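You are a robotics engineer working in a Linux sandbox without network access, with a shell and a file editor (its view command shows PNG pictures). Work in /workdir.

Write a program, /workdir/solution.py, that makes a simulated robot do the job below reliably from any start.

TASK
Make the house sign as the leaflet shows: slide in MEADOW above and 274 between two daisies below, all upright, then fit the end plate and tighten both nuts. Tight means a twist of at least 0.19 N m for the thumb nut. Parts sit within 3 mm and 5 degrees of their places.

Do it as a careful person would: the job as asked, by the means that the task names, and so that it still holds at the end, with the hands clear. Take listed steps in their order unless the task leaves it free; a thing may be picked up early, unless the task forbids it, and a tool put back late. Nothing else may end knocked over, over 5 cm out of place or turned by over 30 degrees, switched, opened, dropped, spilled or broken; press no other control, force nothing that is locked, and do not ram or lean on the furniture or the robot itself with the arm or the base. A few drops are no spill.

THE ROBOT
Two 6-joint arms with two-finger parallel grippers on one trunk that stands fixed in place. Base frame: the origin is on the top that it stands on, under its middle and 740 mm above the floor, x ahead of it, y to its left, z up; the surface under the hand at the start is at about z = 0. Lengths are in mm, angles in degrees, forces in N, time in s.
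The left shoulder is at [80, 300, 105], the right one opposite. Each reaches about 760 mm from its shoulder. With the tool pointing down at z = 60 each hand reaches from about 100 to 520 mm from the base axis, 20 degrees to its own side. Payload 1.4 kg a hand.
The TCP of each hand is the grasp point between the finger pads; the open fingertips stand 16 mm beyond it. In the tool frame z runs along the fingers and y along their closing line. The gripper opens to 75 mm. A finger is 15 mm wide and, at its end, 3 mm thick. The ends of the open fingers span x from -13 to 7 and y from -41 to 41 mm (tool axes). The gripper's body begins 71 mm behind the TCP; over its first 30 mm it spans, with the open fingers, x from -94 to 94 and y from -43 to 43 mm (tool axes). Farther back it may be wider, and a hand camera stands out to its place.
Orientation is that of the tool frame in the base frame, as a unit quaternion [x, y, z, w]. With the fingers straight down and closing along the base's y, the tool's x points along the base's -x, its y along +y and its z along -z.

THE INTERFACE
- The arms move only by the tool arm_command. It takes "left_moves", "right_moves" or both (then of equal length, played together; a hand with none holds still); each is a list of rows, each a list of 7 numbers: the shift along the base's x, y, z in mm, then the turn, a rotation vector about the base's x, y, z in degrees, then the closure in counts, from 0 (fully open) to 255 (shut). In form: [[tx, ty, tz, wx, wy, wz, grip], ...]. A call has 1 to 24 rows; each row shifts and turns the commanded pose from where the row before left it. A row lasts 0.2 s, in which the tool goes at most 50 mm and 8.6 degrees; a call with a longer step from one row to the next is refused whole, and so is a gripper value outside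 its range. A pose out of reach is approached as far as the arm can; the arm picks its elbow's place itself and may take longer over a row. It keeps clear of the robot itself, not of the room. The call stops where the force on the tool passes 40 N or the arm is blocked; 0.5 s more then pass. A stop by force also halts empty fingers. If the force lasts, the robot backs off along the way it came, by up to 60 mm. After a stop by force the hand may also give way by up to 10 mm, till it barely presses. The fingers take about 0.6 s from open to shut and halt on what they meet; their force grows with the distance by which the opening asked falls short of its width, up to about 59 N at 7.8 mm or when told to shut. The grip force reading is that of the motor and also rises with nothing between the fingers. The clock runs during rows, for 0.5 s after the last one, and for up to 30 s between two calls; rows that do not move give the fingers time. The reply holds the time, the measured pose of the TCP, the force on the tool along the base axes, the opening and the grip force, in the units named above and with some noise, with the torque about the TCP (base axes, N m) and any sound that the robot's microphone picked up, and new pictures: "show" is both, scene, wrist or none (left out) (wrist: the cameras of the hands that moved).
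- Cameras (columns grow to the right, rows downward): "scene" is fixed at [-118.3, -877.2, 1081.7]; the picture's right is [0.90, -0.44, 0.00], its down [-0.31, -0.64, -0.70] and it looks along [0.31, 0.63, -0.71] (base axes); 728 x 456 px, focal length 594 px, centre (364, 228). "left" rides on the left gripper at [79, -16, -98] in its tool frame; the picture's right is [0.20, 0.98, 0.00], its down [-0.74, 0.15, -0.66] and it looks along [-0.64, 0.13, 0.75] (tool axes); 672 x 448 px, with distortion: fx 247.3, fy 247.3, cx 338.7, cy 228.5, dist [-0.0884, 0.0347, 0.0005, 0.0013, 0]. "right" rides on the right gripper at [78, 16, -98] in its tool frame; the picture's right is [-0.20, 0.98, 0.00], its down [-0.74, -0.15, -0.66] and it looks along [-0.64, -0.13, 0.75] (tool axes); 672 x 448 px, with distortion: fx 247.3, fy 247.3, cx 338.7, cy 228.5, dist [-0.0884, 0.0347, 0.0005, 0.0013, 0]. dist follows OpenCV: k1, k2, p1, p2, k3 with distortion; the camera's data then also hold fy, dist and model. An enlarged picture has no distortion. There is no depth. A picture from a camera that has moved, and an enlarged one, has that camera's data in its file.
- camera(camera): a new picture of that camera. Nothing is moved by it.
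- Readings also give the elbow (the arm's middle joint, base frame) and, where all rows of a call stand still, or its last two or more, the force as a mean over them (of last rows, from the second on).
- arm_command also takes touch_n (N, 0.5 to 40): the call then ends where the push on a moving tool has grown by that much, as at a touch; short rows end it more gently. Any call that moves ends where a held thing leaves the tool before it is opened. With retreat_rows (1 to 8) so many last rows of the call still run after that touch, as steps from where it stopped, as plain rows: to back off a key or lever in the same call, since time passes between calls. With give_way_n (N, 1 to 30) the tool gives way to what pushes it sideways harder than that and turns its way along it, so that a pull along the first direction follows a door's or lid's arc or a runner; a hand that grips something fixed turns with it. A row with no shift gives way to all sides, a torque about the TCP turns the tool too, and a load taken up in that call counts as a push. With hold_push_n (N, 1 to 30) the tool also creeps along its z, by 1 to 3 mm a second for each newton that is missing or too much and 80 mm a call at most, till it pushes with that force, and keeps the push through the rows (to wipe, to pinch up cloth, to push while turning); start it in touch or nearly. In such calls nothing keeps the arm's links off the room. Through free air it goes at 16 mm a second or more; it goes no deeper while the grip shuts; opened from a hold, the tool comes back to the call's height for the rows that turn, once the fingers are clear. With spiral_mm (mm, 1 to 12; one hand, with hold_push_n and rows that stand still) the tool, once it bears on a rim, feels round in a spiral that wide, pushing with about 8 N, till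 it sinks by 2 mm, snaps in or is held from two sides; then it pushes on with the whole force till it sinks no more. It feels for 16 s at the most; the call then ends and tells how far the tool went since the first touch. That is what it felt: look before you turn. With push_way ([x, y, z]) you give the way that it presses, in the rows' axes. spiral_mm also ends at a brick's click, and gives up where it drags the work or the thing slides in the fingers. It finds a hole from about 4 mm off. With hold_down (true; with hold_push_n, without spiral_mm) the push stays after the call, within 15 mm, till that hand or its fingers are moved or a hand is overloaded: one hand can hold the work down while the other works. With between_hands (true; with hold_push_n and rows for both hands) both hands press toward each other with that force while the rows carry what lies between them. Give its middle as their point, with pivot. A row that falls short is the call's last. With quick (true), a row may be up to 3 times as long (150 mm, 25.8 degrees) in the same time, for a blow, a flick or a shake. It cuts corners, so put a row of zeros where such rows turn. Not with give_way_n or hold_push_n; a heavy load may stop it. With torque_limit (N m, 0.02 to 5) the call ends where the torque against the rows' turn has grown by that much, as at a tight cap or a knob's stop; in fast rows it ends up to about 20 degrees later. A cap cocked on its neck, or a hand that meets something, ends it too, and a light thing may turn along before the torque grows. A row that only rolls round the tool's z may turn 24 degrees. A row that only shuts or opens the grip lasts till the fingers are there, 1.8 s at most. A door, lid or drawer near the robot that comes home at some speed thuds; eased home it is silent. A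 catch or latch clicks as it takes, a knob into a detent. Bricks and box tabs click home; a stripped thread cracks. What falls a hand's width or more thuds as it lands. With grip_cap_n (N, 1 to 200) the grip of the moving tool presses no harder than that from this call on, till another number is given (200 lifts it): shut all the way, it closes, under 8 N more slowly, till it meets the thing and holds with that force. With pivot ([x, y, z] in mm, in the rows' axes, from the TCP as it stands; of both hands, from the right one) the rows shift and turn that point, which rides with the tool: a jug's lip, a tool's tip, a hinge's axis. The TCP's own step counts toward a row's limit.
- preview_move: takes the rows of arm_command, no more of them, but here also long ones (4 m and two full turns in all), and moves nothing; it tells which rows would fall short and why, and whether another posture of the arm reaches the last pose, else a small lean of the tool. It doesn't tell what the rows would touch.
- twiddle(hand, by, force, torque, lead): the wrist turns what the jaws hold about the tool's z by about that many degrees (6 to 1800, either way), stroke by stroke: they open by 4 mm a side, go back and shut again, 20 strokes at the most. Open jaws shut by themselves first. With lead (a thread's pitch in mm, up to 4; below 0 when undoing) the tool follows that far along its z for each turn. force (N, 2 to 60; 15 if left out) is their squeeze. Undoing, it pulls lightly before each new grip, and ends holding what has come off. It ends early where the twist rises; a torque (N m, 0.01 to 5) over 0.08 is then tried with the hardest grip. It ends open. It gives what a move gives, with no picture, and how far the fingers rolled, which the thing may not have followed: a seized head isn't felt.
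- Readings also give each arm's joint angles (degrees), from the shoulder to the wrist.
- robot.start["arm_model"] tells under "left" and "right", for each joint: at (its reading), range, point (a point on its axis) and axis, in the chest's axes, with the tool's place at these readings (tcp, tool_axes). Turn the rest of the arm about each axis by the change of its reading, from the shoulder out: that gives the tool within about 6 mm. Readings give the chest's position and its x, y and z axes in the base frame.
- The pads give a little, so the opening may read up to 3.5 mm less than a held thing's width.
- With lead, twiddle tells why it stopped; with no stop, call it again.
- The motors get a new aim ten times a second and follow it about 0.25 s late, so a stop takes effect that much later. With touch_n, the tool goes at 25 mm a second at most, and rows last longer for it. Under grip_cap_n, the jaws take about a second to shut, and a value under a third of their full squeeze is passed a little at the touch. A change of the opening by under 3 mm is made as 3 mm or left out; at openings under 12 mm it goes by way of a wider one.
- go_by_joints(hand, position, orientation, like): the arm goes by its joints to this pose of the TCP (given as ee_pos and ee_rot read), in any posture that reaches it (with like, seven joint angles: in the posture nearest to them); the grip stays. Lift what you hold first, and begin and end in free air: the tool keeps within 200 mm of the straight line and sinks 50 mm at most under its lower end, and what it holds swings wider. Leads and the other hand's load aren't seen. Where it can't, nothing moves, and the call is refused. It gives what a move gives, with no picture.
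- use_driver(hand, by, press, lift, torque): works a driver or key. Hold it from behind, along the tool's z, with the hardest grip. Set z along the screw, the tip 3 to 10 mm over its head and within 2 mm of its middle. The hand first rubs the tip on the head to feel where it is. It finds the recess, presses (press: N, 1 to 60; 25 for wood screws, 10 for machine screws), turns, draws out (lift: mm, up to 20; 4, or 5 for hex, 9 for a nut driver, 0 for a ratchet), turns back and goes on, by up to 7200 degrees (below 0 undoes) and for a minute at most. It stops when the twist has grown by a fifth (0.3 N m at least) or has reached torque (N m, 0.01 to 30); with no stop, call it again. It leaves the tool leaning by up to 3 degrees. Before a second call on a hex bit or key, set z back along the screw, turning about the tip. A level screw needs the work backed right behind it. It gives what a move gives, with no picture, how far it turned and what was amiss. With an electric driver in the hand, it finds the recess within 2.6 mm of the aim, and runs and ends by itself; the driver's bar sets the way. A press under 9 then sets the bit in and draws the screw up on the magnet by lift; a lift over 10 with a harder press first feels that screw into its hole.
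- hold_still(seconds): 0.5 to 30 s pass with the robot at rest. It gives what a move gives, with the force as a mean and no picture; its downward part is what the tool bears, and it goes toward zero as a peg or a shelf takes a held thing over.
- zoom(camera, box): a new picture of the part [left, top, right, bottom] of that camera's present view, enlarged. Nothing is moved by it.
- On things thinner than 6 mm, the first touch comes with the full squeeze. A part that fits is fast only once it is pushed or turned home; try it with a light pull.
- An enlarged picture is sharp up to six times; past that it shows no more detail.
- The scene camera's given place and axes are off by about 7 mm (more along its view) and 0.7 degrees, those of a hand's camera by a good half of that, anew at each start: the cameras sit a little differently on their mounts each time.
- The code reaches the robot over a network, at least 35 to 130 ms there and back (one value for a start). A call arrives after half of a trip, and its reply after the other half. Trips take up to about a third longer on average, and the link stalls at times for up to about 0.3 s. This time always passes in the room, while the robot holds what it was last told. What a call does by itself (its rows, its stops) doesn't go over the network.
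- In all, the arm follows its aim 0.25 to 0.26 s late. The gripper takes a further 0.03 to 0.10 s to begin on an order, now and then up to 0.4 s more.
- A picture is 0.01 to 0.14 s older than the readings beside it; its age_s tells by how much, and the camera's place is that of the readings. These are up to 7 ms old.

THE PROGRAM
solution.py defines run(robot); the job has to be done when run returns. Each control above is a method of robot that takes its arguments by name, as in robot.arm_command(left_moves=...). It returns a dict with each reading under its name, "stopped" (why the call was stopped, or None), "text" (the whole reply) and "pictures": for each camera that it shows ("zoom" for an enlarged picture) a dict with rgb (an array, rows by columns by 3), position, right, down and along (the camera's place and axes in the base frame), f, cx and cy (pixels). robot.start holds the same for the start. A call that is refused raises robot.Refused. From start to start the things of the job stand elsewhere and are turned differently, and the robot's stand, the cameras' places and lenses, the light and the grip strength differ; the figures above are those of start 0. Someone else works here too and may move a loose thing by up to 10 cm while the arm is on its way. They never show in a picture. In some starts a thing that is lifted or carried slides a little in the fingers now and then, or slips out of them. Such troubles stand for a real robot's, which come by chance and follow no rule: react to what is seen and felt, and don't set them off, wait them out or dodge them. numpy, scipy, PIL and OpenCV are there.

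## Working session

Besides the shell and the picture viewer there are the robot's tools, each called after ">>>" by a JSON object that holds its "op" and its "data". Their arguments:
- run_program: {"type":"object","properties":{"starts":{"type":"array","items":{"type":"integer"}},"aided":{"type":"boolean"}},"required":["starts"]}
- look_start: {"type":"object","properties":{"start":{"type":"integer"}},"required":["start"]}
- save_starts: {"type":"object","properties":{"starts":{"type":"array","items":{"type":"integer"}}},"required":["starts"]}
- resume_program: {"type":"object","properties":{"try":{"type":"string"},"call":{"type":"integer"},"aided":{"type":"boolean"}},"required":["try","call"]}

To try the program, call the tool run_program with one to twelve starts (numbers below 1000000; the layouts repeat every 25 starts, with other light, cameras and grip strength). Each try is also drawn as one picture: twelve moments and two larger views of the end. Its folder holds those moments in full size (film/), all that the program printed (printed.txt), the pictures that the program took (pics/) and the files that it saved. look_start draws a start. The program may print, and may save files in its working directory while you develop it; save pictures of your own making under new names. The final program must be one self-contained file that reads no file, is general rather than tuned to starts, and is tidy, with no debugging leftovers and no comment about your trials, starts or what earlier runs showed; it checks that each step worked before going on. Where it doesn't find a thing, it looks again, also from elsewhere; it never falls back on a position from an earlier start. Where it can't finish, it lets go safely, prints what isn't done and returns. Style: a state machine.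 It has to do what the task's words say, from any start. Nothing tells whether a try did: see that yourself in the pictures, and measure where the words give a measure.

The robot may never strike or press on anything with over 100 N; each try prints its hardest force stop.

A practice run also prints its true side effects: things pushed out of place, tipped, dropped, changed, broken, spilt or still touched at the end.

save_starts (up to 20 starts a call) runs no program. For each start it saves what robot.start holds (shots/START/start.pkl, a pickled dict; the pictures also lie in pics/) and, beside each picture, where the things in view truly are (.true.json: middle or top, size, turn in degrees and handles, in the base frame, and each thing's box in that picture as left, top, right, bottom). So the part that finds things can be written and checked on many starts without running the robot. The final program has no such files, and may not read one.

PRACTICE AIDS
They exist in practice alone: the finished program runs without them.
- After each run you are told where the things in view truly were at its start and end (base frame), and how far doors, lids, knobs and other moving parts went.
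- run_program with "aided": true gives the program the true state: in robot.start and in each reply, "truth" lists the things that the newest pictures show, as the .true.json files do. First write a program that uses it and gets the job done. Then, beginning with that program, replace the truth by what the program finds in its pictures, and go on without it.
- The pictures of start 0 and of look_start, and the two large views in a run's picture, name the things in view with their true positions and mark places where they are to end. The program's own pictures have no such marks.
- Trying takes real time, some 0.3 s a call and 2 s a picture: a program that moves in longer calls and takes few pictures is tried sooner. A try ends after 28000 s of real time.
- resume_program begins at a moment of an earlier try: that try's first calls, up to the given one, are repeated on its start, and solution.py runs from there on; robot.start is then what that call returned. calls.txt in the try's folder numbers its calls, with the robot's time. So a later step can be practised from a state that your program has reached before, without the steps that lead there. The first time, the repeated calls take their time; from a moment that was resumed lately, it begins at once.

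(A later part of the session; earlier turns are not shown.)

View /tmp/m1.png

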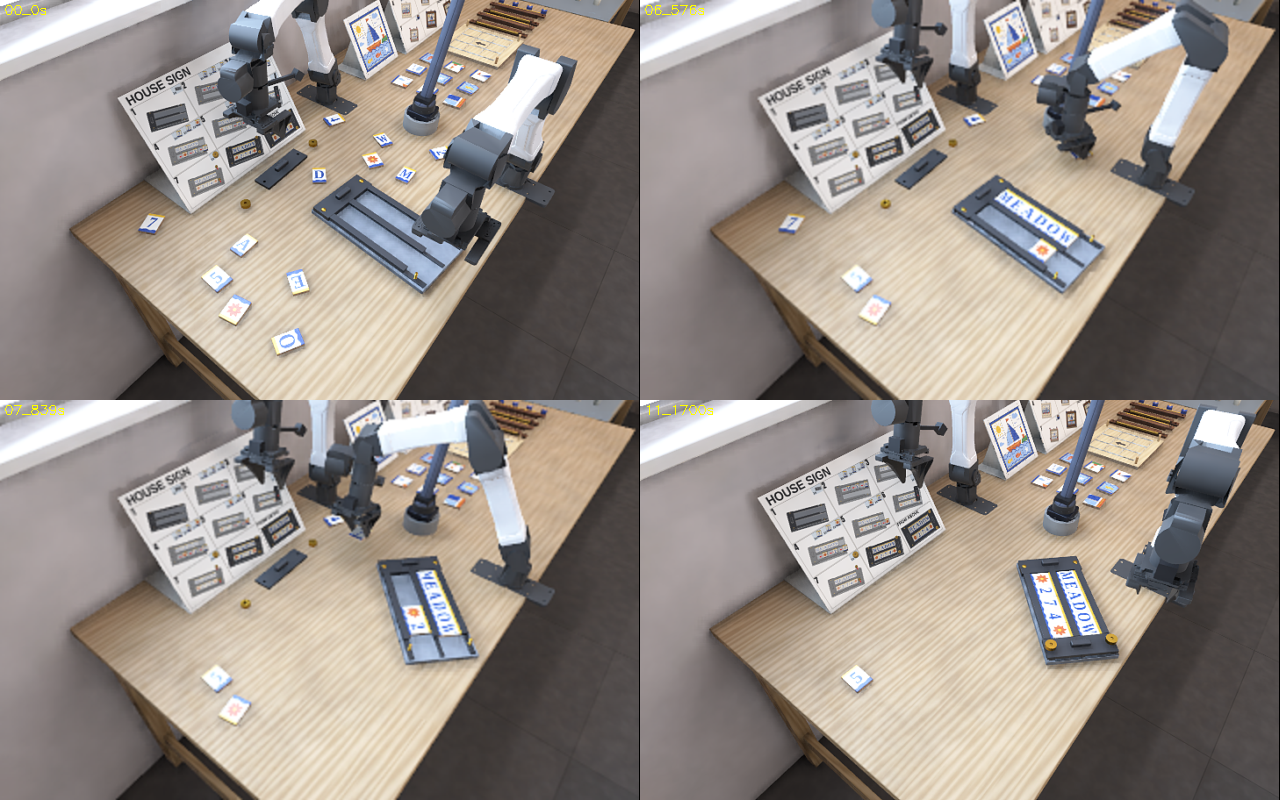

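```bash
cd /workdir; ls runs/050_start112/pics | sed -n 1,400p | tr '\n' ' ' | cut -c1-3000; sed -n 440,504p runs/050_start112/calls.txt | cut -c1-150
```

```text
000_left.json 000_left.png 000_right.json 000_right.png 000_scene.json 000_scene.png 006_scene.json 006_scene.png 007_zoom.json 007_zoom.png 008_zoom.json 008_zoom.png 009_zoom.json 009_zoom.png 010_zoom.json 010_zoom.png 012_left.json 012_left.png 013_zoom.json 013_zoom.png 014_zoom.json 014_zoom.png 017_left.json 017_left.png 018_zoom.json 018_zoom.png 019_zoom.json 019_zoom.png 021_left.json 021_left.png 022_zoom.json 022_zoom.png 023_zoom.json 023_zoom.png 026_left.json 026_left.png 027_zoom.json 027_zoom.png 028_zoom.json 028_zoom.png 032_right.json 032_right.png 033_zoom.json 033_zoom.png 034_zoom.json 034_zoom.png 036_right.json 036_right.png 037_zoom.json 037_zoom.png 038_zoom.json 038_zoom.png 041_right.json 041_right.png 042_zoom.json 042_zoom.png 043_zoom.json 043_zoom.png 045_right.json 045_right.png 046_zoom.json 046_zoom.png 047_zoom.json 047_zoom.png 055_zoom.json 055_zoom.png 062_zoom.json 062_zoom.png 063_zoom.json 063_zoom.png 074_zoom.json 074_zoom.png 075_zoom.json 075_zoom.png 092_zoom.json 092_zoom.png 093_zoom.json 093_zoom.png 097_zoom.json 097_zoom.png 1006_zoom.json 1006_zoom.png 1014_zoom.json 1014_zoom.png 1021_zoom.json 1021_zoom.png 1022_zoom.json 1022_zoom.png 1034_zoom.json 1034_zoom.png 1035_zoom.json 1035_zoom.png 1083_zoom.json 1083_zoom.png 1084_zoom.json 1084_zoom.png 109_zoom.json 109_zoom.png 1100_zoom.json 1100_zoom.png 1101_zoom.json 1101_zoom.png 117_zoom.json 117_zoom.png 125_zoom.json 125_zoom.png 126_zoom.json 126_zoom.png 136_zoom.json 136_zoom.png 137_zoom.json 137_zoom.png 150_zoom.json 150_zoom.png 151_zoom.json 151_zoom.png 155_zoom.json 155_zoom.png 165_zoom.json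 165_zoom.png 175_zoom.json 175_zoom.png 182_zoom.json 182_zoom.png 183_zoom.json 183_zoom.png 195_zoom.json 195_zoom.png 196_zoom.json 196_zoom.png 209_zoom.json 209_zoom.png 210_zoom.json 210_zoom.png 215_zoom.json 215_zoom.png 222_zoom.json 222_zoom.png 232_zoom.json 232_zoom.png 239_zoom.json 239_zoom.png 240_zoom.json 240_zoom.png 252_zoom.json 252_zoom.png 253_zoom.json 253_zoom.png 265_zoom.json 265_zoom.png 266_zoom.json 266_zoom.png 269_zoom.json 269_zoom.png 277_zoom.json 277_zoom.png 280_zoom.json 280_zoom.png 288_zoom.json 288_zoom.png 295_zoom.json 295_zoom.png 305_zoom.json 305_zoom.png 315_zoom.json 315_zoom.png 316_zoom.json 316_zoom.png 328_zoom.json 328_zoom.png 329_zoom.json 329_zoom.png 341_zoom.json 341_zoom.png 342_zoom.json 342_zoom.png 346_zoom.json 346_zoom.png 352_zoom.json 352_zoom.png 359_zoom.json 359_zoom.png 366_zoom.json 366_zoom.png 367_zoom.json 367_zoom.png 374_zoom.json 374_zoom.png 375_zoom.json 375_zoom.png 388_zoom.json 388_zoom.png 389_zoom.json 389_zoom.png 392_zoom.json 392_zoom.png 398_zoom.json 398_zoom.png 399_zoom.json 399_zoom.png 410_zoom.json 410_zoom.png 411_zoom.json 411_zoom.png 424_zoom.json 424_zoom.png 425_zoom.json 425_zoom.png 428_zoom.json 428_zoom.png 435_zoom.json 435_zoom.png 436_zoom.json 436_zoom.png 443_zoom.json 443_zoom.png 444_zoom.json 444_zoom.png 458_zoom.json 458_zoom.
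440 658.1 s arm_command
441 663.1 s arm_command
442 664.9 s arm_command
443 673.2 s arm_command
444 673.2 s zoom
445 679.0 s arm_command
446 680.2 s arm_command
447 680.3 s zoom
448 684.6 s arm_command
449 684.7 s zoom
450 686.6 s arm_command
451 687.9 s arm_command
452 689.1 s arm_command
453 690.7 s arm_command
454 694.0 s arm_command
455 695.5 s arm_command
456 705.1 s arm_command
457 708.1 s arm_command
458 708.1 s zoom
459 714.0 s arm_command
460 714.1 s zoom
461 715.9 s arm_command
462 717.1 s arm_command
463 718.7 s arm_command
464 721.9 s arm_command
465 723.5 s arm_command
466 730.4 s arm_command
467 733.5 s arm_command
468 734.8 s arm_command
469 734.8 s zoom
470 736.3 s arm_command
471 746.3 s arm_command
472 749.5 s arm_command
473 749.6 s zoom
474 751.4 s arm_command
475 752.6 s arm_command
476 754.2 s arm_command
477 757.6 s arm_command
478 759.2 s arm_command
479 765.2 s arm_command
480 766.4 s arm_command
481 766.5 s zoom
482 767.6 s arm_command
483 776.2 s arm_command
484 776.3 s zoom
485 778.0 s arm_command
486 779.2 s arm_command
487 780.4 s arm_command
488 781.6 s arm_command
489 782.8 s arm_command
490 784.6 s arm_command
491 790.0 s arm_command
492 791.9 s arm_command
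493 796.4 s arm_command
494 797.5 s arm_command
495 797.6 s zoom
496 799.5 s arm_command
497 800.7 s arm_command
498 802.0 s arm_command
499 803.5 s arm_command
500 804.5 s arm_command
501 808.7 s arm_command
502 808.8 s zoom
503 810.1 s arm_command
504 811.5 s arm_command
```

```bash
cd /workdir; cat dev/st.py; cat dev/cp.py; cat dev/tail.py; sed -n 425,505p runs/050_start112/tap.txt | cut -c1-230
```

```text
import sys,pickle; sys.path.insert(0,'/workdir/dev')
import sol
from sol import *
np.set_printoptions(precision=1,suppress=True,linewidth=200)
class _U(pickle.Unpickler):
    def persistent_load(s,p): return None if p=='robot' else getattr(sol,p[1])
def state(name): return _U(open('/workdir/runs/'+name,'rb')).load()
"""cp.py RUN LIMIT CALL... : replay a run with its own solution; checkpoints at choose() on these calls; dump fit/find inputs"""
import sys,os,pickle,json; sys.path.insert(0,'/workdir/dev')
import numpy as np, harness, types
run=sys.argv[1]; d=f'/tmp/rp_{run}'; os.makedirs(d,exist_ok=True); os.chdir(d)
m=types.ModuleType('rp'); sys.modules['rp']=m; exec(open(f'/workdir/runs/{run}/solution.py').read(),m.__dict__)
m.DEV={'state':os.environ['STATE']} if 'STATE' in os.environ else {}; save=m._save; m._save=lambda s:None; m.note=lambda *a:None; out=[]; R=harness.Replay(run)
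if 'STATE' in os.environ: R.calls=[None]*int(os.environ['STATE'].split('_')[-1][:-4])+R.calls
LIMIT=int(sys.argv[2]); AT=[int(a) for a in sys.argv[3:]]
def wrap(name):
    f=getattr(m,name)
    def g(view,*a,**k):
        r=f(view,*a,**k); caller=sys._getframe(1).f_code.co_name
        if caller in ('measure_frame','set_nut','inspect','measure_hold','approach','look_around'):
            out.append(dict(fn=name,caller=caller,call=R.count,pic=dict(rgb=view.rgb,f=view.focal[0],cx=view.centre[0]+.5,cy=view.centre[1]+.5),free=np.packbits(view.free),camera=view.camera,args=a,kw=k,res=None if name=='find' else r and (r.in_camera,r.share,r.count)))
        if R.count>LIMIT: raise SystemExit('limit')
        return r
    setattr(m,name,g)
for n in ('fit_slab','fit_stud','fit_known','fit_held','find'): wrap(n)
tio=m.World.take_in_others
def take_in_others(self,views,labels):
    if self.room and len(labels)==1:
        pickle.dump(dict(views=[dict(pic=dict(rgb=v.rgb,f=v.focal[0],fy=v.focal[1],cx=v.centre[0]+.5,cy=v.centre[1]+.5,dist=v.distortion),free=np.packbits(v.free),camera=v.camera) for v in views],bare=self.plain_wood,covered=self.covered(3)),open(f'/workdir/tmp/overview_{run}.pkl','wb'))
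    return tio(self,views,labels)
m.World.take_in_others=take_in_others
ch=m.Job.choose
def choose(self):
    if R.count in AT: save(self)
    return ch(self)
m.Job.choose=choose
try: m.run(R)
except SystemExit as e: print(e)
pickle.dump(out,open(f'/workdir/tmp/reg/{run}.pkl','wb')); print(run,len(out),os.listdir(d))
import sys,os,time; sys.path.insert(0,'/workdir/dev')
from harness import Tap
_log=[None,None,0]
def note(*words):
    out=[]
    for i,w in enumerate(words):
        if isinstance(w,View):
            im=cv2.resize(w.rgb[:,:,::-1],None,fx=1.5,fy=1.5,interpolation=cv2.INTER_CUBIC)
            for f in words[i+1]:
                if f and f.detail:
                    for p,g in zip(w.pixels(apply(f.in_camera,f.detail[0][:,:3])),f.detail[2]): cv2.circle(im,tuple(int(x) for x in ((p+.5)*1.5-.5)*8),7,(0,255,0) if g else (0,0,255),-1,cv2.LINE_AA,3)
            _log[2]+=1; name=f'v{_log[2]:03d}_{words[0]}.jpg'; os.makedirs('dbg',exist_ok=True); cv2.imwrite('dbg/'+name,im); out.append(name[:4])
        elif isinstance(w,list) and all(isinstance(f,Fit) or f is None for f in w): out+=[f'{f.share:.2f}/{f.count}' if f else 'None' for f in w]
        elif isinstance(w,(float,np.floating)): out.append(f'{w:.2f}')
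        else: out.append(str(w))
    if words[0]=='--': out.append(f'#{_log[1].count} {time.time()-_t0:.0f}s')
    print(*out,file=_log[0],flush=True)
_t0=time.time()
import pickle,json
class _P(pickle.Pickler):
    def persistent_id(s,o): return 'robot' if o is _log[1] else ('cls',o.__name__) if isinstance(o,type) and globals().get(o.__name__) is o and o.__module__==Job.__module__ else None
class _U(pickle.Unpickler):
    def persistent_load(s,p): return _log[1] if p=='robot' else globals()[p[1]]
_advance=Job.advance
def _save(self):
    for a in self.world.arms: a.reply={k:v for k,v in a.reply.items() if k!='pictures'}
    with open(f'state_{_log[1].count}.pkl','wb') as f: _P(f).dump(self)
def advance(self):
    r=_advance(self)
    if len(self.steps) in DEV.get('forget',{}).get(os.path.basename(os.getcwd()).split('start')[-1],()): self.world.miss(self.world.frame)
    if len(self.steps)<=3 or DEV.get('all'): _save(self)
    return r
Job.advance=advance
_survey=Job.survey
def survey(self):
    r=_survey(self); _save(self); note('rss',resource.getrusage(resource.RUSAGE_SELF).ru_maxrss//1024)
    return None if DEV.get('survey') else r
import resource
_dm=World.draw_map
def draw_map(self,views,labels):
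    _dm(self,views,labels)
    if len(labels)>1 and type(_log[1]).__name__=='Tap':
        out=dict(views=[dict(pic=dict(rgb=v.rgb,f=v.focal[0],fy=v.focal[1],cx=v.centre[0]+.5,cy=v.centre[1]+.5,dist=v.distortion),free=np.packbits(v.free),camera=v.camera,scene=v.eye is self.scene) for v in views],
                 marks=[(k.label,k.pose) for k in self.marks],counts=[len(k.sightings) for k in self.marks],errors=[a.error for a in self.arms],mounts=[a.mount for a in self.arms],start=dict(_log[1].start))
        pickle.dump(out,open('/workdir/tmp/room/'+os.path.basename(os.getcwd())+'.pkl','wb'))
World.draw_map=draw_map
Job.survey=survey
DEV=json.load(open('/workdir/dev/cfg.json'))
def run(robot):
    np.set_printoptions(precision=1,suppress=True,linewidth=160); cv2.setNumThreads(1)
    _log[0]=open('log.txt','w'); _log[1]=robot=robot if type(robot).__name__=='Replay' else Tap(robot)
    if DEV.get('state'):
        job=_U(open('/workdir/runs/'+DEV['state'],'rb')).load(); robot.count=int(DEV['state'].split('_')[-1][:-4])
        experiment(job) if "experiment" in globals() else job.run(job.choose)
    else:
        job=Job(robot); job.run(job.survey)
425 arm_command {'right_moves': 3} t=625.0 real=0.6 stop=None right joints allow a turn about the tool's z of: [10.0, 0.0]
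426 arm_command {'right_moves': 3} t=626.2 real=0.6 stop=None right joints allow a turn about the tool's z of: [10.0, 0.0]
427 arm_command {'right_moves': 3} t=627.4 real=0.6 stop=None right joints allow a turn about the tool's z of: [10.0, 0.0]
428 arm_command {'right_moves': 5} t=629.0 real=0.9 stop=None right joints allow a turn about the tool's z of: [20.0, 0.0]
429 arm_command {'right_moves': 22} t=634.0 real=2.6 stop=None right joints allow a turn about the tool's z of: [50.0, -10.0]
430 arm_command {'right_moves': 6} t=635.8 real=0.8 stop=None right joints allow a turn about the tool's z of: [20.0, -10.0]
431 arm_command {'right_moves': 17} t=640.9 real=2.2 stop=None right joints allow a turn about the tool's z of: [120.0, -110.0]
432 zoom {'camera': 'right', 'box': [186, 13, 430, 176]} t=None real=0.6 stop=None 2.54 times; it has an f, cx and cy of its own
433 arm_command {'right_moves': 1} t=642.1 real=0.5 stop=None right joints allow a turn about the tool's z of: [120.0, -110.0]
434 arm_command {'right_moves': 19} t=648.8 real=2.6 stop=None right joints allow a turn about the tool's z of: [10.0, 0.0]
435 arm_command {'right_moves': 1} t=649.8 real=0.4 stop=None right joints allow a turn about the tool's z of: [10.0, 0.0]
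436 zoom {'camera': 'right', 'box': [373, 0, 672, 200]} t=None real=0.5 stop=None 2.10 times; it has an f, cx and cy of its own
437 arm_command {'right_moves': 4} t=654.5 real=1.9 stop=None right joints allow a turn about the tool's z of: [10.0, -10.0]
438 zoom {'camera': 'right', 'box': [391, 0, 672, 188]} t=None real=0.5 stop=None 2.23 times; it has an f, cx and cy of its own
439 arm_command {'right_moves': 5} t=656.5 real=0.9 stop=None right joints allow a turn about the tool's z of: [20.0, -10.0]
440 arm_command {'right_moves': 5} t=658.1 real=1.0 stop=None right joints allow a turn about the tool's z of: [30.0, -10.0]
441 arm_command {'right_moves': 22} t=663.1 real=2.7 stop=None right joints allow a turn about the tool's z of: [210.0, -20.0]
442 arm_command {'right_moves': 6} t=664.9 real=0.9 stop=None right joints allow a turn about the tool's z of: [50.0, -20.0]
443 arm_command {'right_moves': 6} t=673.2 real=3.5 stop=None right joints allow a turn about the tool's z of: [40.0, -10.0]
444 zoom {'camera': 'right', 'box': [177, 9, 453, 193]} t=None real=0.5 stop=None 2.27 times; it has an f, cx and cy of its own
445 arm_command {'right_moves': 7} t=679.0 real=2.3 stop=None right joints allow a turn about the tool's z of: [10.0, -10.0]
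446 arm_command {'right_moves': 1} t=680.2 real=0.6 stop=None right joints allow a turn about the tool's z of: [10.0, -10.0]
447 zoom {'camera': 'right', 'box': [387, 0, 672, 190]} t=None real=0.5 stop=None 2.21 times; it has an f, cx and cy of its own
448 arm_command {'right_moves': 4} t=684.6 real=1.6 stop=None right joints allow a turn about the tool's z of: [0.0, -10.0]
449 zoom {'camera': 'right', 'box': [391, 0, 672, 187]} t=None real=0.5 stop=None 2.24 times; it has an f, cx and cy of its own
450 arm_command {'right_moves': 5} t=686.6 real=0.8 stop=None right joints allow a turn about the tool's z of: [10.0, -10.0]
451 arm_command {'right_moves': 3} t=687.9 real=0.5 stop=None right joints allow a turn about the tool's z of: [10.0, -10.0]
452 arm_command {'right_moves': 3} t=689.1 real=0.5 stop=None right joints allow a turn about the tool's z of: [10.0, -10.0]
453 arm_command {'right_moves': 5} t=690.7 real=0.8 stop=None right joints allow a turn about the tool's z of: [20.0, -10.0]
454 arm_command {'right_moves': 13} t=694.0 real=1.9 stop=None right joints allow a turn about the tool's z of: [60.0, -20.0]
455 arm_command {'right_moves': 5} t=695.5 real=0.8 stop=None right joints allow a turn about the tool's z of: [30.0, -20.0]
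456 arm_command {'right_moves': 24} t=705.1 real=3.7 stop=None right joints allow a turn about the tool's z of: [80.0, -150.0]
457 arm_command {'right_moves': 12} t=708.1 real=1.2 stop=None right joints allow a turn about the tool's z of: [10.0, -40.0]
458 zoom {'camera': 'right', 'box': [181, 41, 461, 228]} t=None real=0.5 stop=None 2.26 times; it has an f, cx and cy of its own
459 arm_command {'right_moves': 3} t=714.0 real=2.3 stop=None right joints allow a turn about the tool's z of: [10.0, -50.0]
460 zoom {'camera': 'right', 'box': [168, 0, 474, 204]} t=None real=0.5 stop=None 2.05 times; it has an f, cx and cy of its own
461 arm_command {'right_moves': 5} t=715.9 real=0.8 stop=None right joints allow a turn about the tool's z of: [10.0, -30.0]
462 arm_command {'right_moves': 3} t=717.1 real=0.7 stop=None right joints allow a turn about the tool's z of: [10.0, -30.0]
463 arm_command {'right_moves': 5} t=718.7 real=0.9 stop=None right joints allow a turn about the tool's z of: [10.0, -30.0]
464 arm_command {'right_moves': 13} t=721.9 real=1.8 stop=None right joints allow a turn about the tool's z of: [10.0, -230.0]
465 arm_command {'right_moves': 5} t=723.5 real=0.8 stop=None right joints allow a turn about the tool's z of: [10.0, -230.0]
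466 arm_command {'right_moves': 24} t=730.4 real=3.1 stop=None right joints allow a turn about the tool's z of: [160.0, -70.0]
467 arm_command {'right_moves': 13} t=733.5 real=1.5 stop=None right joints allow a turn about the tool's z of: [20.0, 0.0]
468 arm_command {'right_moves': 1} t=734.8 real=0.6 stop=None right joints allow a turn about the tool's z of: [20.0, 0.0]
469 zoom {'camera': 'right', 'box': [219, 115, 462, 278]} t=None real=0.5 stop=None 2.66 times; it has an f, cx and cy of its own
470 arm_command {'right_moves': 1} t=736.3 real=0.7 stop=None right joints allow a turn about the tool's z of: [20.0, 0.0]
471 arm_command {'right_moves': 24} t=746.3 real=4.7 stop=None right joints allow a turn about the tool's z of: [80.0, -150.0]
472 arm_command {'right_moves': 13} t=749.5 real=1.4 stop=None right joints allow a turn about the tool's z of: [10.0, -30.0]
473 zoom {'camera': 'right', 'box': [174, 55, 438, 231]} t=None real=0.5 stop=None 2.40 times; it has an f, cx and cy of its own
474 arm_command {'right_moves': 5} t=751.4 real=0.8 stop=None right joints allow a turn about the tool's z of: [10.0, -40.0]
475 arm_command {'right_moves': 3} t=752.6 real=0.6 stop=None right joints allow a turn about the tool's z of: [10.0, -40.0]
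476 arm_command {'right_moves': 5} t=754.2 real=0.9 stop=None right joints allow a turn about the tool's z of: [10.0, -50.0]
477 arm_command {'right_moves': 14} t=757.6 real=2.1 stop=None right joints allow a turn about the tool's z of: [0.0, -240.0]
478 arm_command {'right_moves': 5} t=759.2 real=0.7 stop=None right joints allow a turn about the tool's z of: [0.0, -240.0]
479 arm_command {'right_moves': 22} t=765.2 real=2.9 stop=None right joints allow a turn about the tool's z of: [140.0, -90.0]
480 arm_command {'right_moves': 1} t=766.4 real=0.6 stop=None right joints allow a turn about the tool's z of: [140.0, -90.0]
481 zoom {'camera': 'right', 'box': [190, 25, 426, 183]} t=None real=0.5 stop=None 2.63 times; it has an f, cx and cy of its own
482 arm_command {'right_moves': 1} t=767.6 real=0.5 stop=None right joints allow a turn about the tool's z of: [140.0, -90.0]
483 arm_command {'right_moves': 17} t=776.2 real=3.3 stop=None right joints allow a turn about the tool's z of: [10.0, -10.0]
484 zoom {'camera': 'right', 'box': [232, 0, 526, 196]} t=None real=0.5 stop=None 2.13 times; it has an f, cx and cy of its own
485 arm_command {'right_moves': 5} t=778.0 real=0.7 stop=None right joints allow a turn about the tool's z of: [20.0, -10.0]
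486 arm_command {'right_moves': 3} t=779.2 real=0.5 stop=None right joints allow a turn about the tool's z of: [20.0, -10.0]
487 arm_command {'right_moves': 3} t=780.4 real=0.5 stop=None right joints allow a turn about the tool's z of: [20.0, -10.0]
488 arm_command {'right_moves': 3} t=781.6 real=0.5 stop=None right joints allow a turn about the tool's z of: [20.0, -10.0]
489 arm_command {'right_moves': 3} t=782.8 real=0.5 stop=None right joints allow a turn about the tool's z of: [20.0, -10.0]
490 arm_command {'right_moves': 6} t=784.6 real=0.9 stop=None right joints allow a turn about the tool's z of: [30.0, -10.0]
491 arm_command {'right_moves': 24} t=790.0 real=3.1 stop=None right joints allow a turn about the tool's z of: [40.0, -30.0]
492 arm_command {'right_moves': 6} t=791.9 real=0.9 stop=None right joints allow a turn about the tool's z of: [10.0, -30.0]
493 arm_command {'right_moves': 14} t=796.4 real=1.8 stop=None right joints allow a turn about the tool's z of: [130.0, -100.0]
494 arm_command {'right_moves': 1} t=797.5 real=0.6 stop=None right joints allow a turn about the tool's z of: [130.0, -100.0]
495 zoom {'camera': 'right', 'box': [178, 0, 431, 168]} t=None real=0.4 stop=None 2.46 times; it has an f, cx and cy of its own
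496 arm_command {'right_moves': 5} t=799.5 real=0.7 stop=None right joints allow a turn about the tool's z of: [130.0, -100.0]
497 arm_command {'right_moves': 3} t=800.7 real=0.5 stop=None right joints allow a turn about the tool's z of: [130.0, -100.0]
498 arm_command {'right_moves': 3} t=802.0 real=0.5 stop=None right joints allow a turn about the tool's z of: [130.0, -100.0]
499 arm_command {'right_moves': 1} t=803.5 real=0.9 stop=None right joints allow a turn about the tool's z of: [130.0, -100.0]
500 arm_command {'right_moves': 2} t=804.5 real=0.7 stop=None right joints allow a turn about the tool's z of: [130.0, -100.0]
501 arm_command {'right_moves': 13} t=808.7 real=4.4 stop=None right joints allow a turn about the tool's z of: [80.0, -160.0]
502 zoom {'camera': 'right', 'box': [244, 143, 408, 252]} t=None real=0.5 stop=None 4.01 times; it has an f, cx and cy of its own
503 arm_command {'right_moves': 3} t=810.1 real=0.9 stop=None right joints allow a turn about the tool's z of: [80.0, -160.0]
504 arm_command {'right_moves': 4} t=811.5 real=1.2 stop=None right joints allow a turn about the tool's z of: [80.0, -160.0]
505 arm_command {'right_moves': 1} t=812.4 real=0.7 stop=None right joints allow a turn about the tool's z of: [80.0, -160.0]
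```

```bash
cd /workdir; cat dev/harness.py; cat src/f_world.py
```

```text
"""development only: logs all calls and replies"""
import pickle, time, traceback, numpy as np
class Tap:
    def __init__(s, robot):
        s._r=robot; s.start=robot.start; s.Refused=robot.Refused; s.f=open('tap.pkl','wb'); s.count=0
        pickle.dump(dict(robot.start),s.f); s.txt=open('tap.txt','w'); s.truth=robot.start.get('truth')
    def __getattr__(s,name):
        def call(**kw):
            t=time.time()
            try: r=getattr(s._r,name)(**kw)
            except s._r.Refused as e:
                pickle.dump((name,kw,('refused',str(e))),s.f); s.txt.write(f'{s.count} {name} REFUSED {e}\n'); s.count+=1; raise
            s.count+=1; pickle.dump((name,kw,dict(r)),s.f); s.f.flush()
            if r.get('truth'): s.truth=r['truth']
            k={a:(b if 'moves' not in a else len(b)) for a,b in kw.items()}
            extra=[l for l in r['text'].split('\n') if not l.startswith(('left_','right_','chest','time_s'))]
            s.txt.write(f"{s.count} {name} {k} t={r.get('time_s')} real={time.time()-t:.1f} stop={r.get('stopped')} {' | '.join(extra)[:400]}\n"); s.txt.flush()
            return r
        return call
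def load(run):
    f=open(f'/workdir/runs/{run}/tap.pkl','rb'); start=pickle.load(f); calls=[]
    while True:
        try: calls.append(pickle.load(f))
        except (EOFError,pickle.UnpicklingError): return start,calls
class Refused(Exception): pass
class Replay:
    """feeds the logged replies back in order"""
    Refused=Refused
    def __init__(s,run): s.start,s.calls=load(run); s.count=0; s.truth=s.start.get('truth')
    def __getattr__(s,name):
        def call(**kw):
            if s.count>=len(s.calls): raise SystemExit('end of log')
            n,k,r=s.calls[s.count]; s.count+=1
            if n!=name: raise SystemExit(f'diverged at {s.count}: {name} vs {n}')
            if isinstance(r,tuple): raise Refused(r[1])
            if r.get('truth'): s.truth=r['truth']
            return r
        return call


# ---------------------------------------------------------------- what is known of the table

SYMMETRY = {"plate": 180, "closed frame": 180, "nut": 0.001}
CELL = 5.0
MAP_X, MAP_Y = np.arange(-150, 850, CELL), np.arange(-900, 900, CELL)


def motions(T):
    """The six small motions of a frame, as rows of shift, spin and a point on the spin's axis."""
    return np.c_[np.kron(np.eye(2), T[:3, :3].T), np.tile(T[:3, 3], (6, 1))]


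def felt_at(T, rows):
    """The twists that such motions give to a pose, as columns."""
    shifts = rows[:, :3] + np.cross(np.radians(rows[:, 3:6]), T[:3, 3] - rows[:, 6:])
    return np.c_[shifts @ T[:3, :3], rows[:, 3:6] @ T[:3, :3]].T


class HandEye:
    """A hand camera at the moment of one picture."""
    UNSTEADY = np.array([1, 1, 1, 0.2, 0.2, 0.2])

    def __init__(self, arm):
        self.owner, self.q, self.terms, self.known_for = arm, arm.q, arm.error_terms(arm.q), None

    def camera(self):
        arm = self.owner
        if self.known_for is not arm.error:
            links = arm.footing() @ arm.chain(self.q + (self.terms * arm.error[:18].reshape(3, 6)).sum(0))
            tool = links[-1] @ twist(arm.error[18:24])
            joints = np.tile([motions(link)[3 + axis] for link, axis in zip(links, JOINT_AXES)], (3, 1))
            joints[:, 3:6] *= self.terms.reshape(18, 1)
            self.motions = np.vstack([joints, motions(tool), motions(shift(*arm.base))])
            self.pose, self.known_for = tool @ arm.mount, arm.error
        return self.pose


class SceneEye:
    """The fixed camera, with the error of its given pose."""
    UNSTEADY = np.array([1, 1, 3, 0.05, 0.05, 0.05])
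    ERROR_MEAN, ERROR_SPREAD = np.zeros(6), np.array([6, 6, 12, 0.6, 0.6, 0.6])

    def __init__(self, picture):
        axes = Rotation.from_matrix(np.c_[picture["right"], picture["down"], picture["along"]]).as_matrix()
        self.given, self.error, self.owner = pose(axes, picture["position"]), np.zeros(6), self
        self.motions = motions(self.given)

    def camera(self):
        return self.given @ twist(self.error)


class Mark:
    """A thing at one place of rest, with the fits that show it there."""

    def __init__(self, label, T):
        self.label, self.pose, self.sightings = label, flat(T[0, 3], T[1, 3], yaw_of(T)), []

    def facing(self, T):
        """Of the poses that look alike, the one nearest to T."""
        period = SYMMETRY.get(self.label, 360)
        return self.pose @ turn(2, period * np.round((yaw_of(T) - yaw_of(self.pose)) / period))

    def matches(self, T, within):
        return apart(self.pose, T) < within and abs(wrap(yaw_of(T) - yaw_of(self.facing(T)))) < 3 + within / 4

    def add(self, fit):
        wobble = felt_at(fit.pose, motions(fit.eye.camera())) * fit.eye.UNSTEADY
        floor = np.array([0.3, 0.3, 0.3 + 0.004 * length(fit.in_camera[:3, 3]), 0.3, 0.3, 0.1])
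        spread = inv(fit.information + 1e-4 * np.eye(6)) + wobble @ wobble.T + np.diag(floor ** 2)
        self.sightings = self.sightings[:20] + self.sightings[20:][-50:] + [(fit, inv(spread))]


class Perch(Mark):
    """A thing that lies on top of something or leans on it; it is of no use for the calibration."""

    def __init__(self, label, T):
        super().__init__(label, T)
        self.pose = T

    def add(self, fit):
        self.pose = fit.pose


def calibrate(owners, marks, rounds):
    """Adjust the errors of the arms and of the scene camera, and the marks, until all sightings agree."""
    edges = np.cumsum([0] + [len(owner.error) for owner in owners])
    parts, n = {owner: slice(a, b) for owner, a, b in zip(owners, edges, edges[1:])}, edges[-1]
    stiffness = np.concatenate([owner.ERROR_SPREAD for owner in owners]) ** -2.0
    for _ in range(rounds):
        A, followers = np.diag(stiffness), []
        b = stiffness * np.concatenate([owner.ERROR_MEAN - owner.error for owner in owners])
        for mark in marks:
            N, g = np.diag(np.r_[np.zeros(n), [1e-6] * 3]), np.zeros(n + 3)
            for fit, weight in mark.sightings:
                eye, seen = fit.eye, fit.pose
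                T = mark.facing(seen)
                residual, J = untwist(inv(T) @ seen), np.zeros((6, n + 3))
                J[:, parts[eye.owner]] = felt_at(T, eye.motions)
                J[:2, n:n + 2], J[5, n + 2] = -T[:2, :2].T, -1
                weighted = J.T @ weight / (1 + residual @ weight @ residual / 12)
                N, g = N + weighted @ J, g - weighted @ residual
            K = np.linalg.solve(N[n:, n:], np.c_[N[n:, :n], g[n:]])
            A, b = A + N[:n, :n] - N[:n, n:] @ K[:, :n], b + g[:n] - N[:n, n:] @ K[:, n]
            followers.append(K)
        step = np.linalg.solve(A, b)
        for owner in owners:
            owner.error = owner.error + step[parts[owner]]
        for mark, K in zip(marks, followers):
            dx, dy, dyaw = K[:, n] - K[:, :n] @ step
            mark.pose = shift(dx, dy) @ mark.pose @ turn(2, dyaw)


def disc(radius):
    size = 2 * round(radius / CELL) + 1
    return cv2.getStructuringElement(cv2.MORPH_ELLIPSE, (size, size))


def distance_to(mask):
    return CELL * cv2.distanceTransform(np.uint8(~mask), cv2.DIST_L2, cv2.DIST_MASK_PRECISE)


def cells(points):
    """Map indices of points."""
    return tuple(np.clip(np.round((points[..., k] - axis[0]) / CELL), 0, len(axis) - 1).astype(int)
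                 for k, axis in enumerate((MAP_X, MAP_Y)))


def footprint(T, half):
    local = (np.dstack(np.meshgrid(MAP_X, MAP_Y, indexing="ij")) - T[:2, 3]) @ levelled(T)[:2, :2]
    return (np.abs(local) < half).all(-1)


def mosaic(views, bare):
    """The table from above with colours counted from those of the `bare` cells, and where it is wood."""
    looks, wood = np.zeros((2, *bare.shape), np.float32)
    total = np.zeros((*bare.shape, 3), np.float32)
    for view in views:
        colour, seen = view.plan(inv(view.camera), MAP_X, MAP_Y)
        slant = np.hypot(MAP_X[:, None] - view.camera[0, 3], MAP_Y - view.camera[1, 3]) / view.camera[2, 3]
        seen &= slant < 2.4
        if (seen & bare).sum() > 150:
            colour[..., 2] += colour[..., 1] / 2
            colour -= np.median(colour[seen & bare], 0)
            weight = seen * (1 + slant ** 2) ** -1.5
            looks += weight
            total += weight[..., None] * np.clip(colour, -0.6, 0.6)
            wood += weight * ((np.abs(colour[..., 2] - 0.05) < 0.125) & (np.abs(colour[..., 0] + 0.12) < 0.58))
    plan = Plan(total / np.maximum(looks, 1e-6)[..., None], looks > 0, MAP_X, MAP_Y)
    return plan, cv2.medianBlur(np.uint8(wood > 0.35 * looks), 3) > 0


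def morph(mask, operation, radius):
    return cv2.morphologyEx(np.uint8(mask), operation, disc(radius)) > 0


def larger(mask, area):
    """The connected parts of a mask that cover more than an area."""
    _, parts, sizes, _ = cv2.connectedComponentsWithStats(np.uint8(mask))
    return mask & (sizes[parts, cv2.CC_STAT_AREA] * CELL ** 2 > area)


class Room:
    """Where the table is bare, and how high all that is not part of the job may stand.

    `heights` rise wherever no table is seen; `boards` holds the light things that lean away from the parts."""

    def __init__(self, plan, wood, world):
        arms, marks, things = world.arms, world.marks, world.covered(14)
        chest = np.mean([arm.base for arm in arms], 0)
        feet = np.any([footprint(shift(*place), half) for place, half in
                       [(chest, (70, 60))] + [(arm.footing()[:3, 3] + arm.base, (50, 110)) for arm in arms]], 0)
        stand = footprint(shift(chest[0] - 30, chest[1]), (110, 330)) | feet
        parts = cv2.connectedComponents(np.uint8(morph(wood | things, cv2.MORPH_OPEN, 12)))[1]
        table = np.isin(parts, parts[things]) & (parts > 0)
        tall = morph(larger(~table & ~stand, 12000), cv2.MORPH_CLOSE, 30) & ~things & ~stand
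        depth = distance_to(~tall) - distance_to(tall)
        self.heights = np.maximum(np.minimum(3 * (depth + 30), 12 * (depth + 6)), 10 * (~table & ~stand))
        among = np.zeros(wood.shape, np.uint8)
        places = np.c_[cells(np.array([mark.pose[:2, 3] for mark in marks]))[::-1]]
        cv2.fillConvexPoly(among, cv2.convexHull(places.astype(np.int32)), 1)
        self.table, self.afar = table, distance_to(among > 0)
        self.bare = table & ~feet & (self.heights < 1) & (self.afar < 45)
        light = plan.seen & (cv2.GaussianBlur(plan.colour[..., 0], (0, 0), 3) > -0.45)
        self.boards = self.slopes(tall, morph(larger(morph(tall & light, cv2.MORPH_OPEN, 30), 30000), cv2.MORPH_CLOSE, 80))

    def slopes(self, tall, light):
        """Heights that rise away from the parts over all that is broad and light and has table in front of it."""
        mask = tall & light
        edges = np.dstack(np.gradient(cv2.GaussianBlur(np.float32(mask), (0, 0), 4)))
        away = max(turn(2, np.arange(0, 360, 5))[:, :2, 0],
                   key=lambda way: (np.maximum(edges @ way, 0) ** 8 * np.exp(-self.afar / 80)).sum())
        steps = np.arange(1, 30)[:, None] * away
        fronted = np.any([ndimage.shift(self.table, 3 * step, order=0) for step in steps], 0)
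        mask = tall & morph(morph(mask & fronted, cv2.MORPH_OPEN, 40), cv2.MORPH_DILATE, 20)
        behind, heights = mask, 15.0 * mask
        for step in steps:
            behind = behind & ndimage.shift(mask, step, order=0, mode="nearest")
            heights += 2.1 * CELL * behind
        return cv2.dilate(heights, disc(10))

    def intrusion(self, points):
        """Mean depth of points (..., n, 3) under the heights."""
        return np.clip(self.heights[cells(points)] - np.maximum(points[..., 2], 0), 0, 200).mean(-1)

    def collision(self, points):
        """Greatest depth of points (..., n, 3) in the boards."""
        return np.maximum(self.boards[cells(points)] - np.maximum(points[..., 2], 0), 0).max(-1)


class World:
    """The arms, the cameras, and the marks of all things that have been found."""

    def __init__(self, robot):
        self.robot, self.arms = robot, [Arm(robot, "left"), Arm(robot, "right")]
        self.scene = SceneEye(robot.start["pictures"]["scene"])
        self.marks, self.former, self.last_seen = [], [], {}
        self.frame_label, self.room, self.plain_wood = "frame", None, None
        self.lenses = {arm: View(robot.start["pictures"][arm.name], None) for arm in self.arms}

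    def look(self, arm=None, box=None):
        """A new view of a hand camera or of the scene camera, whole or a box of it enlarged."""
        name = arm.name if arm else "scene"
        reply = self.robot.camera(camera=name) if box is None else self.robot.zoom(camera=name, box=box)
        picture = reply["pictures"][name if box is None else "zoom"]
        if not arm:
            return View(picture, self.scene)
        view = View(picture, HandEye(arm))
        hide_hand(view, arm.mount, arm.gap)
        return view

    def look_around(self, arm, label, place):
        """Fits of the things of a kind around a place, on the table or on others, but not as pictures on a leaflet."""
        is_frame = label == self.frame_label
        for x, y, reach in [(0, 0, 140 + length(SHAPES[label].half)), *grid((-60, 60), (-60, 60), [90])]:
            middle = place + (x, y)
            view = self.close_up(arm, apply(shift(*middle), corners(box(-reach, reach, -reach, reach, 0, 20))))
            for base in (0,) if is_frame else (0, 18):
                fits = find(view, label, middle, reach, LEVEL if is_frame else ASKEW, base)
                note("around", view, fits, *[f"{fit.label} {fit.pose[:3, 3]}" for fit in fits])
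                for fit in sorted(fits, key=lambda fit: -fit.share):
                    height = self.room.heights[cells(fit.pose[:3, 3])]
                    if fit.label == label and (height < 70 or fit.share > 0.92) and (label in WIDTHS or fit.share > 0.8):
                        yield fit
                    elif fit.label == "standing nut" and height < 70 and not inside(self.frame, fit.pose, 0):
                        yield fit
                    elif fit.label == "upturned nut" and height < 70:
                        yield fit

    def find_mount(self, arm, wide, close):
        """Find the camera's place on the hand from views of the open fingers, and mask them anew."""
        for view in wide + close:
            view.free[:] = 1
        nominal = nominal_mount(arm.side)
        mounts = [untwist(inv(nominal) @ T) for T in (find_mount(view, arm.side) for view in wide) if T is not None]
        if not mounts:
            raise Setback(f"the {arm.name} camera does not show its fingers")
        arm.mount, arm.error = nominal @ twist(np.median(mounts, 0)), arm.error.copy()
        for view in wide + close:
            hide_hand(view, arm.mount, OPEN)

    def close_up(self, arm, points):
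        """An enlarged view that holds some points, as far as the camera sees them."""
        lens = self.lenses[arm]
        uv = np.clip(lens.pixels(apply(inv(arm.tool() @ arm.mount), points)), 0, lens.size)
        half = np.clip((np.ptp(uv, axis=0) / lens.size).max(), 0.2, 0.9) * lens.size / 2
        middle = np.clip((uv.min(0) + uv.max(0)) / 2, half, lens.size - half)
        return self.look(arm, np.round(np.r_[middle - half, middle + half]).astype(int).tolist())

    @property
    def frame(self):
        return self.all(self.frame_label)[0]

    def all(self, label):
        return sorted((mark for mark in self.marks if mark.label == label), key=lambda mark: -len(mark.sightings))

    def new_mark(self, label, T):
        """Mark a place; a thing that looks alike from both ends is taken to head as it did before."""
        mark = Mark(label, T)
        mark.pose = mark.facing(self.last_seen.get(label, T))
        self.marks.append(mark)
        return mark

    def record(self, fit, within):
        """Add a fit to the mark that it matches, or else to a new one."""
        matching = [mark for mark in self.all(fit.label) if mark.matches(fit.pose, within)]
        (matching[0] if matching else self.new_mark(fit.label, fit.pose)).add(fit)

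    def record_close(self, fit):
        """Record a fit that was made from near enough to tell whether the thing lies flat on the table."""
        if fit.pose[2, 3] > 6 or tilt_of(fit.pose) > 7:
            self.marks.append(Perch(fit.label, fit.pose))
        else:
            self.record(fit, 20)

    def retire(self, mark):
        """The thing has left this place; its sightings still serve the calibration."""
        if mark in self.marks:
            self.marks.remove(mark)
            self.former += [mark] * (len(mark.sightings) > 1)

    def miss(self, mark):
        """The thing has to be sought, first around its mark."""
        self.retire(mark)
        self.last_seen[mark.label] = mark.pose

    def close_frame(self):
        """From now on the frame is known with its end plate."""
        frame = self.frame
        self.frame_label = frame.label = "closed frame"

    def calibrate(self, rounds=2):
        calibrate([*self.arms, self.scene], [mark for mark in self.marks + self.former if mark.sightings], rounds)

    def take_in_tiles(self, views):
        """Find the tiles in views, calibrating as they come, and sort the fits anew at the end."""
        for view in views:
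            for fit in find(view, "M", view.camera[:2, 3], 2.4 * view.camera[2, 3], ROUGH):
                self.record(fit, 50)
            self.calibrate()
        fits = [fit for mark in self.marks if mark.label in WIDTHS for fit, _ in mark.sightings]
        self.marks = [mark for mark in self.marks if mark.label not in WIDTHS]
        for fit in sorted(fits, key=lambda fit: length(fit.in_camera[:3, 3])):
            if all(mark.matches(fit.pose, 35) for mark in self.marks if apart(mark.pose, fit.pose) < 35):
                self.record(fit, 35)
        self.calibrate(4)

    def covered(self, margin):
        return np.any([footprint(mark.pose, SHAPES[mark.label].half + margin) for mark in self.marks], 0)

    def take_in_others(self, views, labels):
        """Mark the places that views best bear out as a frame, a plate or a nut; their mosaic, and where it is wood."""
        plan, wood = mosaic(views, self.plain_wood)
        for label in labels:
            missing = (2 if label == "nut" else 1) - len(self.all(label))
            too_far = distance_to(morph(wood, cv2.MORPH_OPEN, 12)) > SHAPES[label].half.min() + 20
            if label in self.last_seen:
                too_far |= ~footprint(self.last_seen[label], SHAPES[label].half + 130)
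            places = plan.without(self.covered(3) | too_far).spot(label) if missing > 0 else []
            table = [[fit_thing(view, label, place, LEVEL) for place in places] for view in views]
            borne = [list(filter(None, fits)) for fits in zip(*table) if any(fit and fit.share > 0.82 for fit in fits)]
            for fits in sorted(borne, key=lambda fits: -sum(fit.share - 0.6 for fit in fits))[:missing]:
                mark = self.new_mark(label, max(fits, key=lambda fit: fit.count).pose)
                for fit in fits:
                    if mark.matches(fit.pose, 20):
                        mark.add(fit)
            self.calibrate()
        return plan, wood

    def draw_map(self, views, labels):
        """From a mosaic of views, find the things that are no tiles, and the room."""
        tiles = [mark for mark in self.marks if mark.label in WIDTHS]
        if not tiles:
            raise Setback("no tile has been found")
        near, on = (np.any([footprint(tile.pose, reach) for tile in tiles], 0) for reach in (70, 40))
        self.plain_wood = near & ~on
        self.room = Room(*self.take_in_others(views, labels), self)


def inside(mark, T, margin):
    """Whether a pose lies over a thing's footprint."""
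    return (np.abs((inv(levelled(mark.pose)) @ T)[..., :2, 3]) < SHAPES[mark.label].half + margin).all(-1)
```

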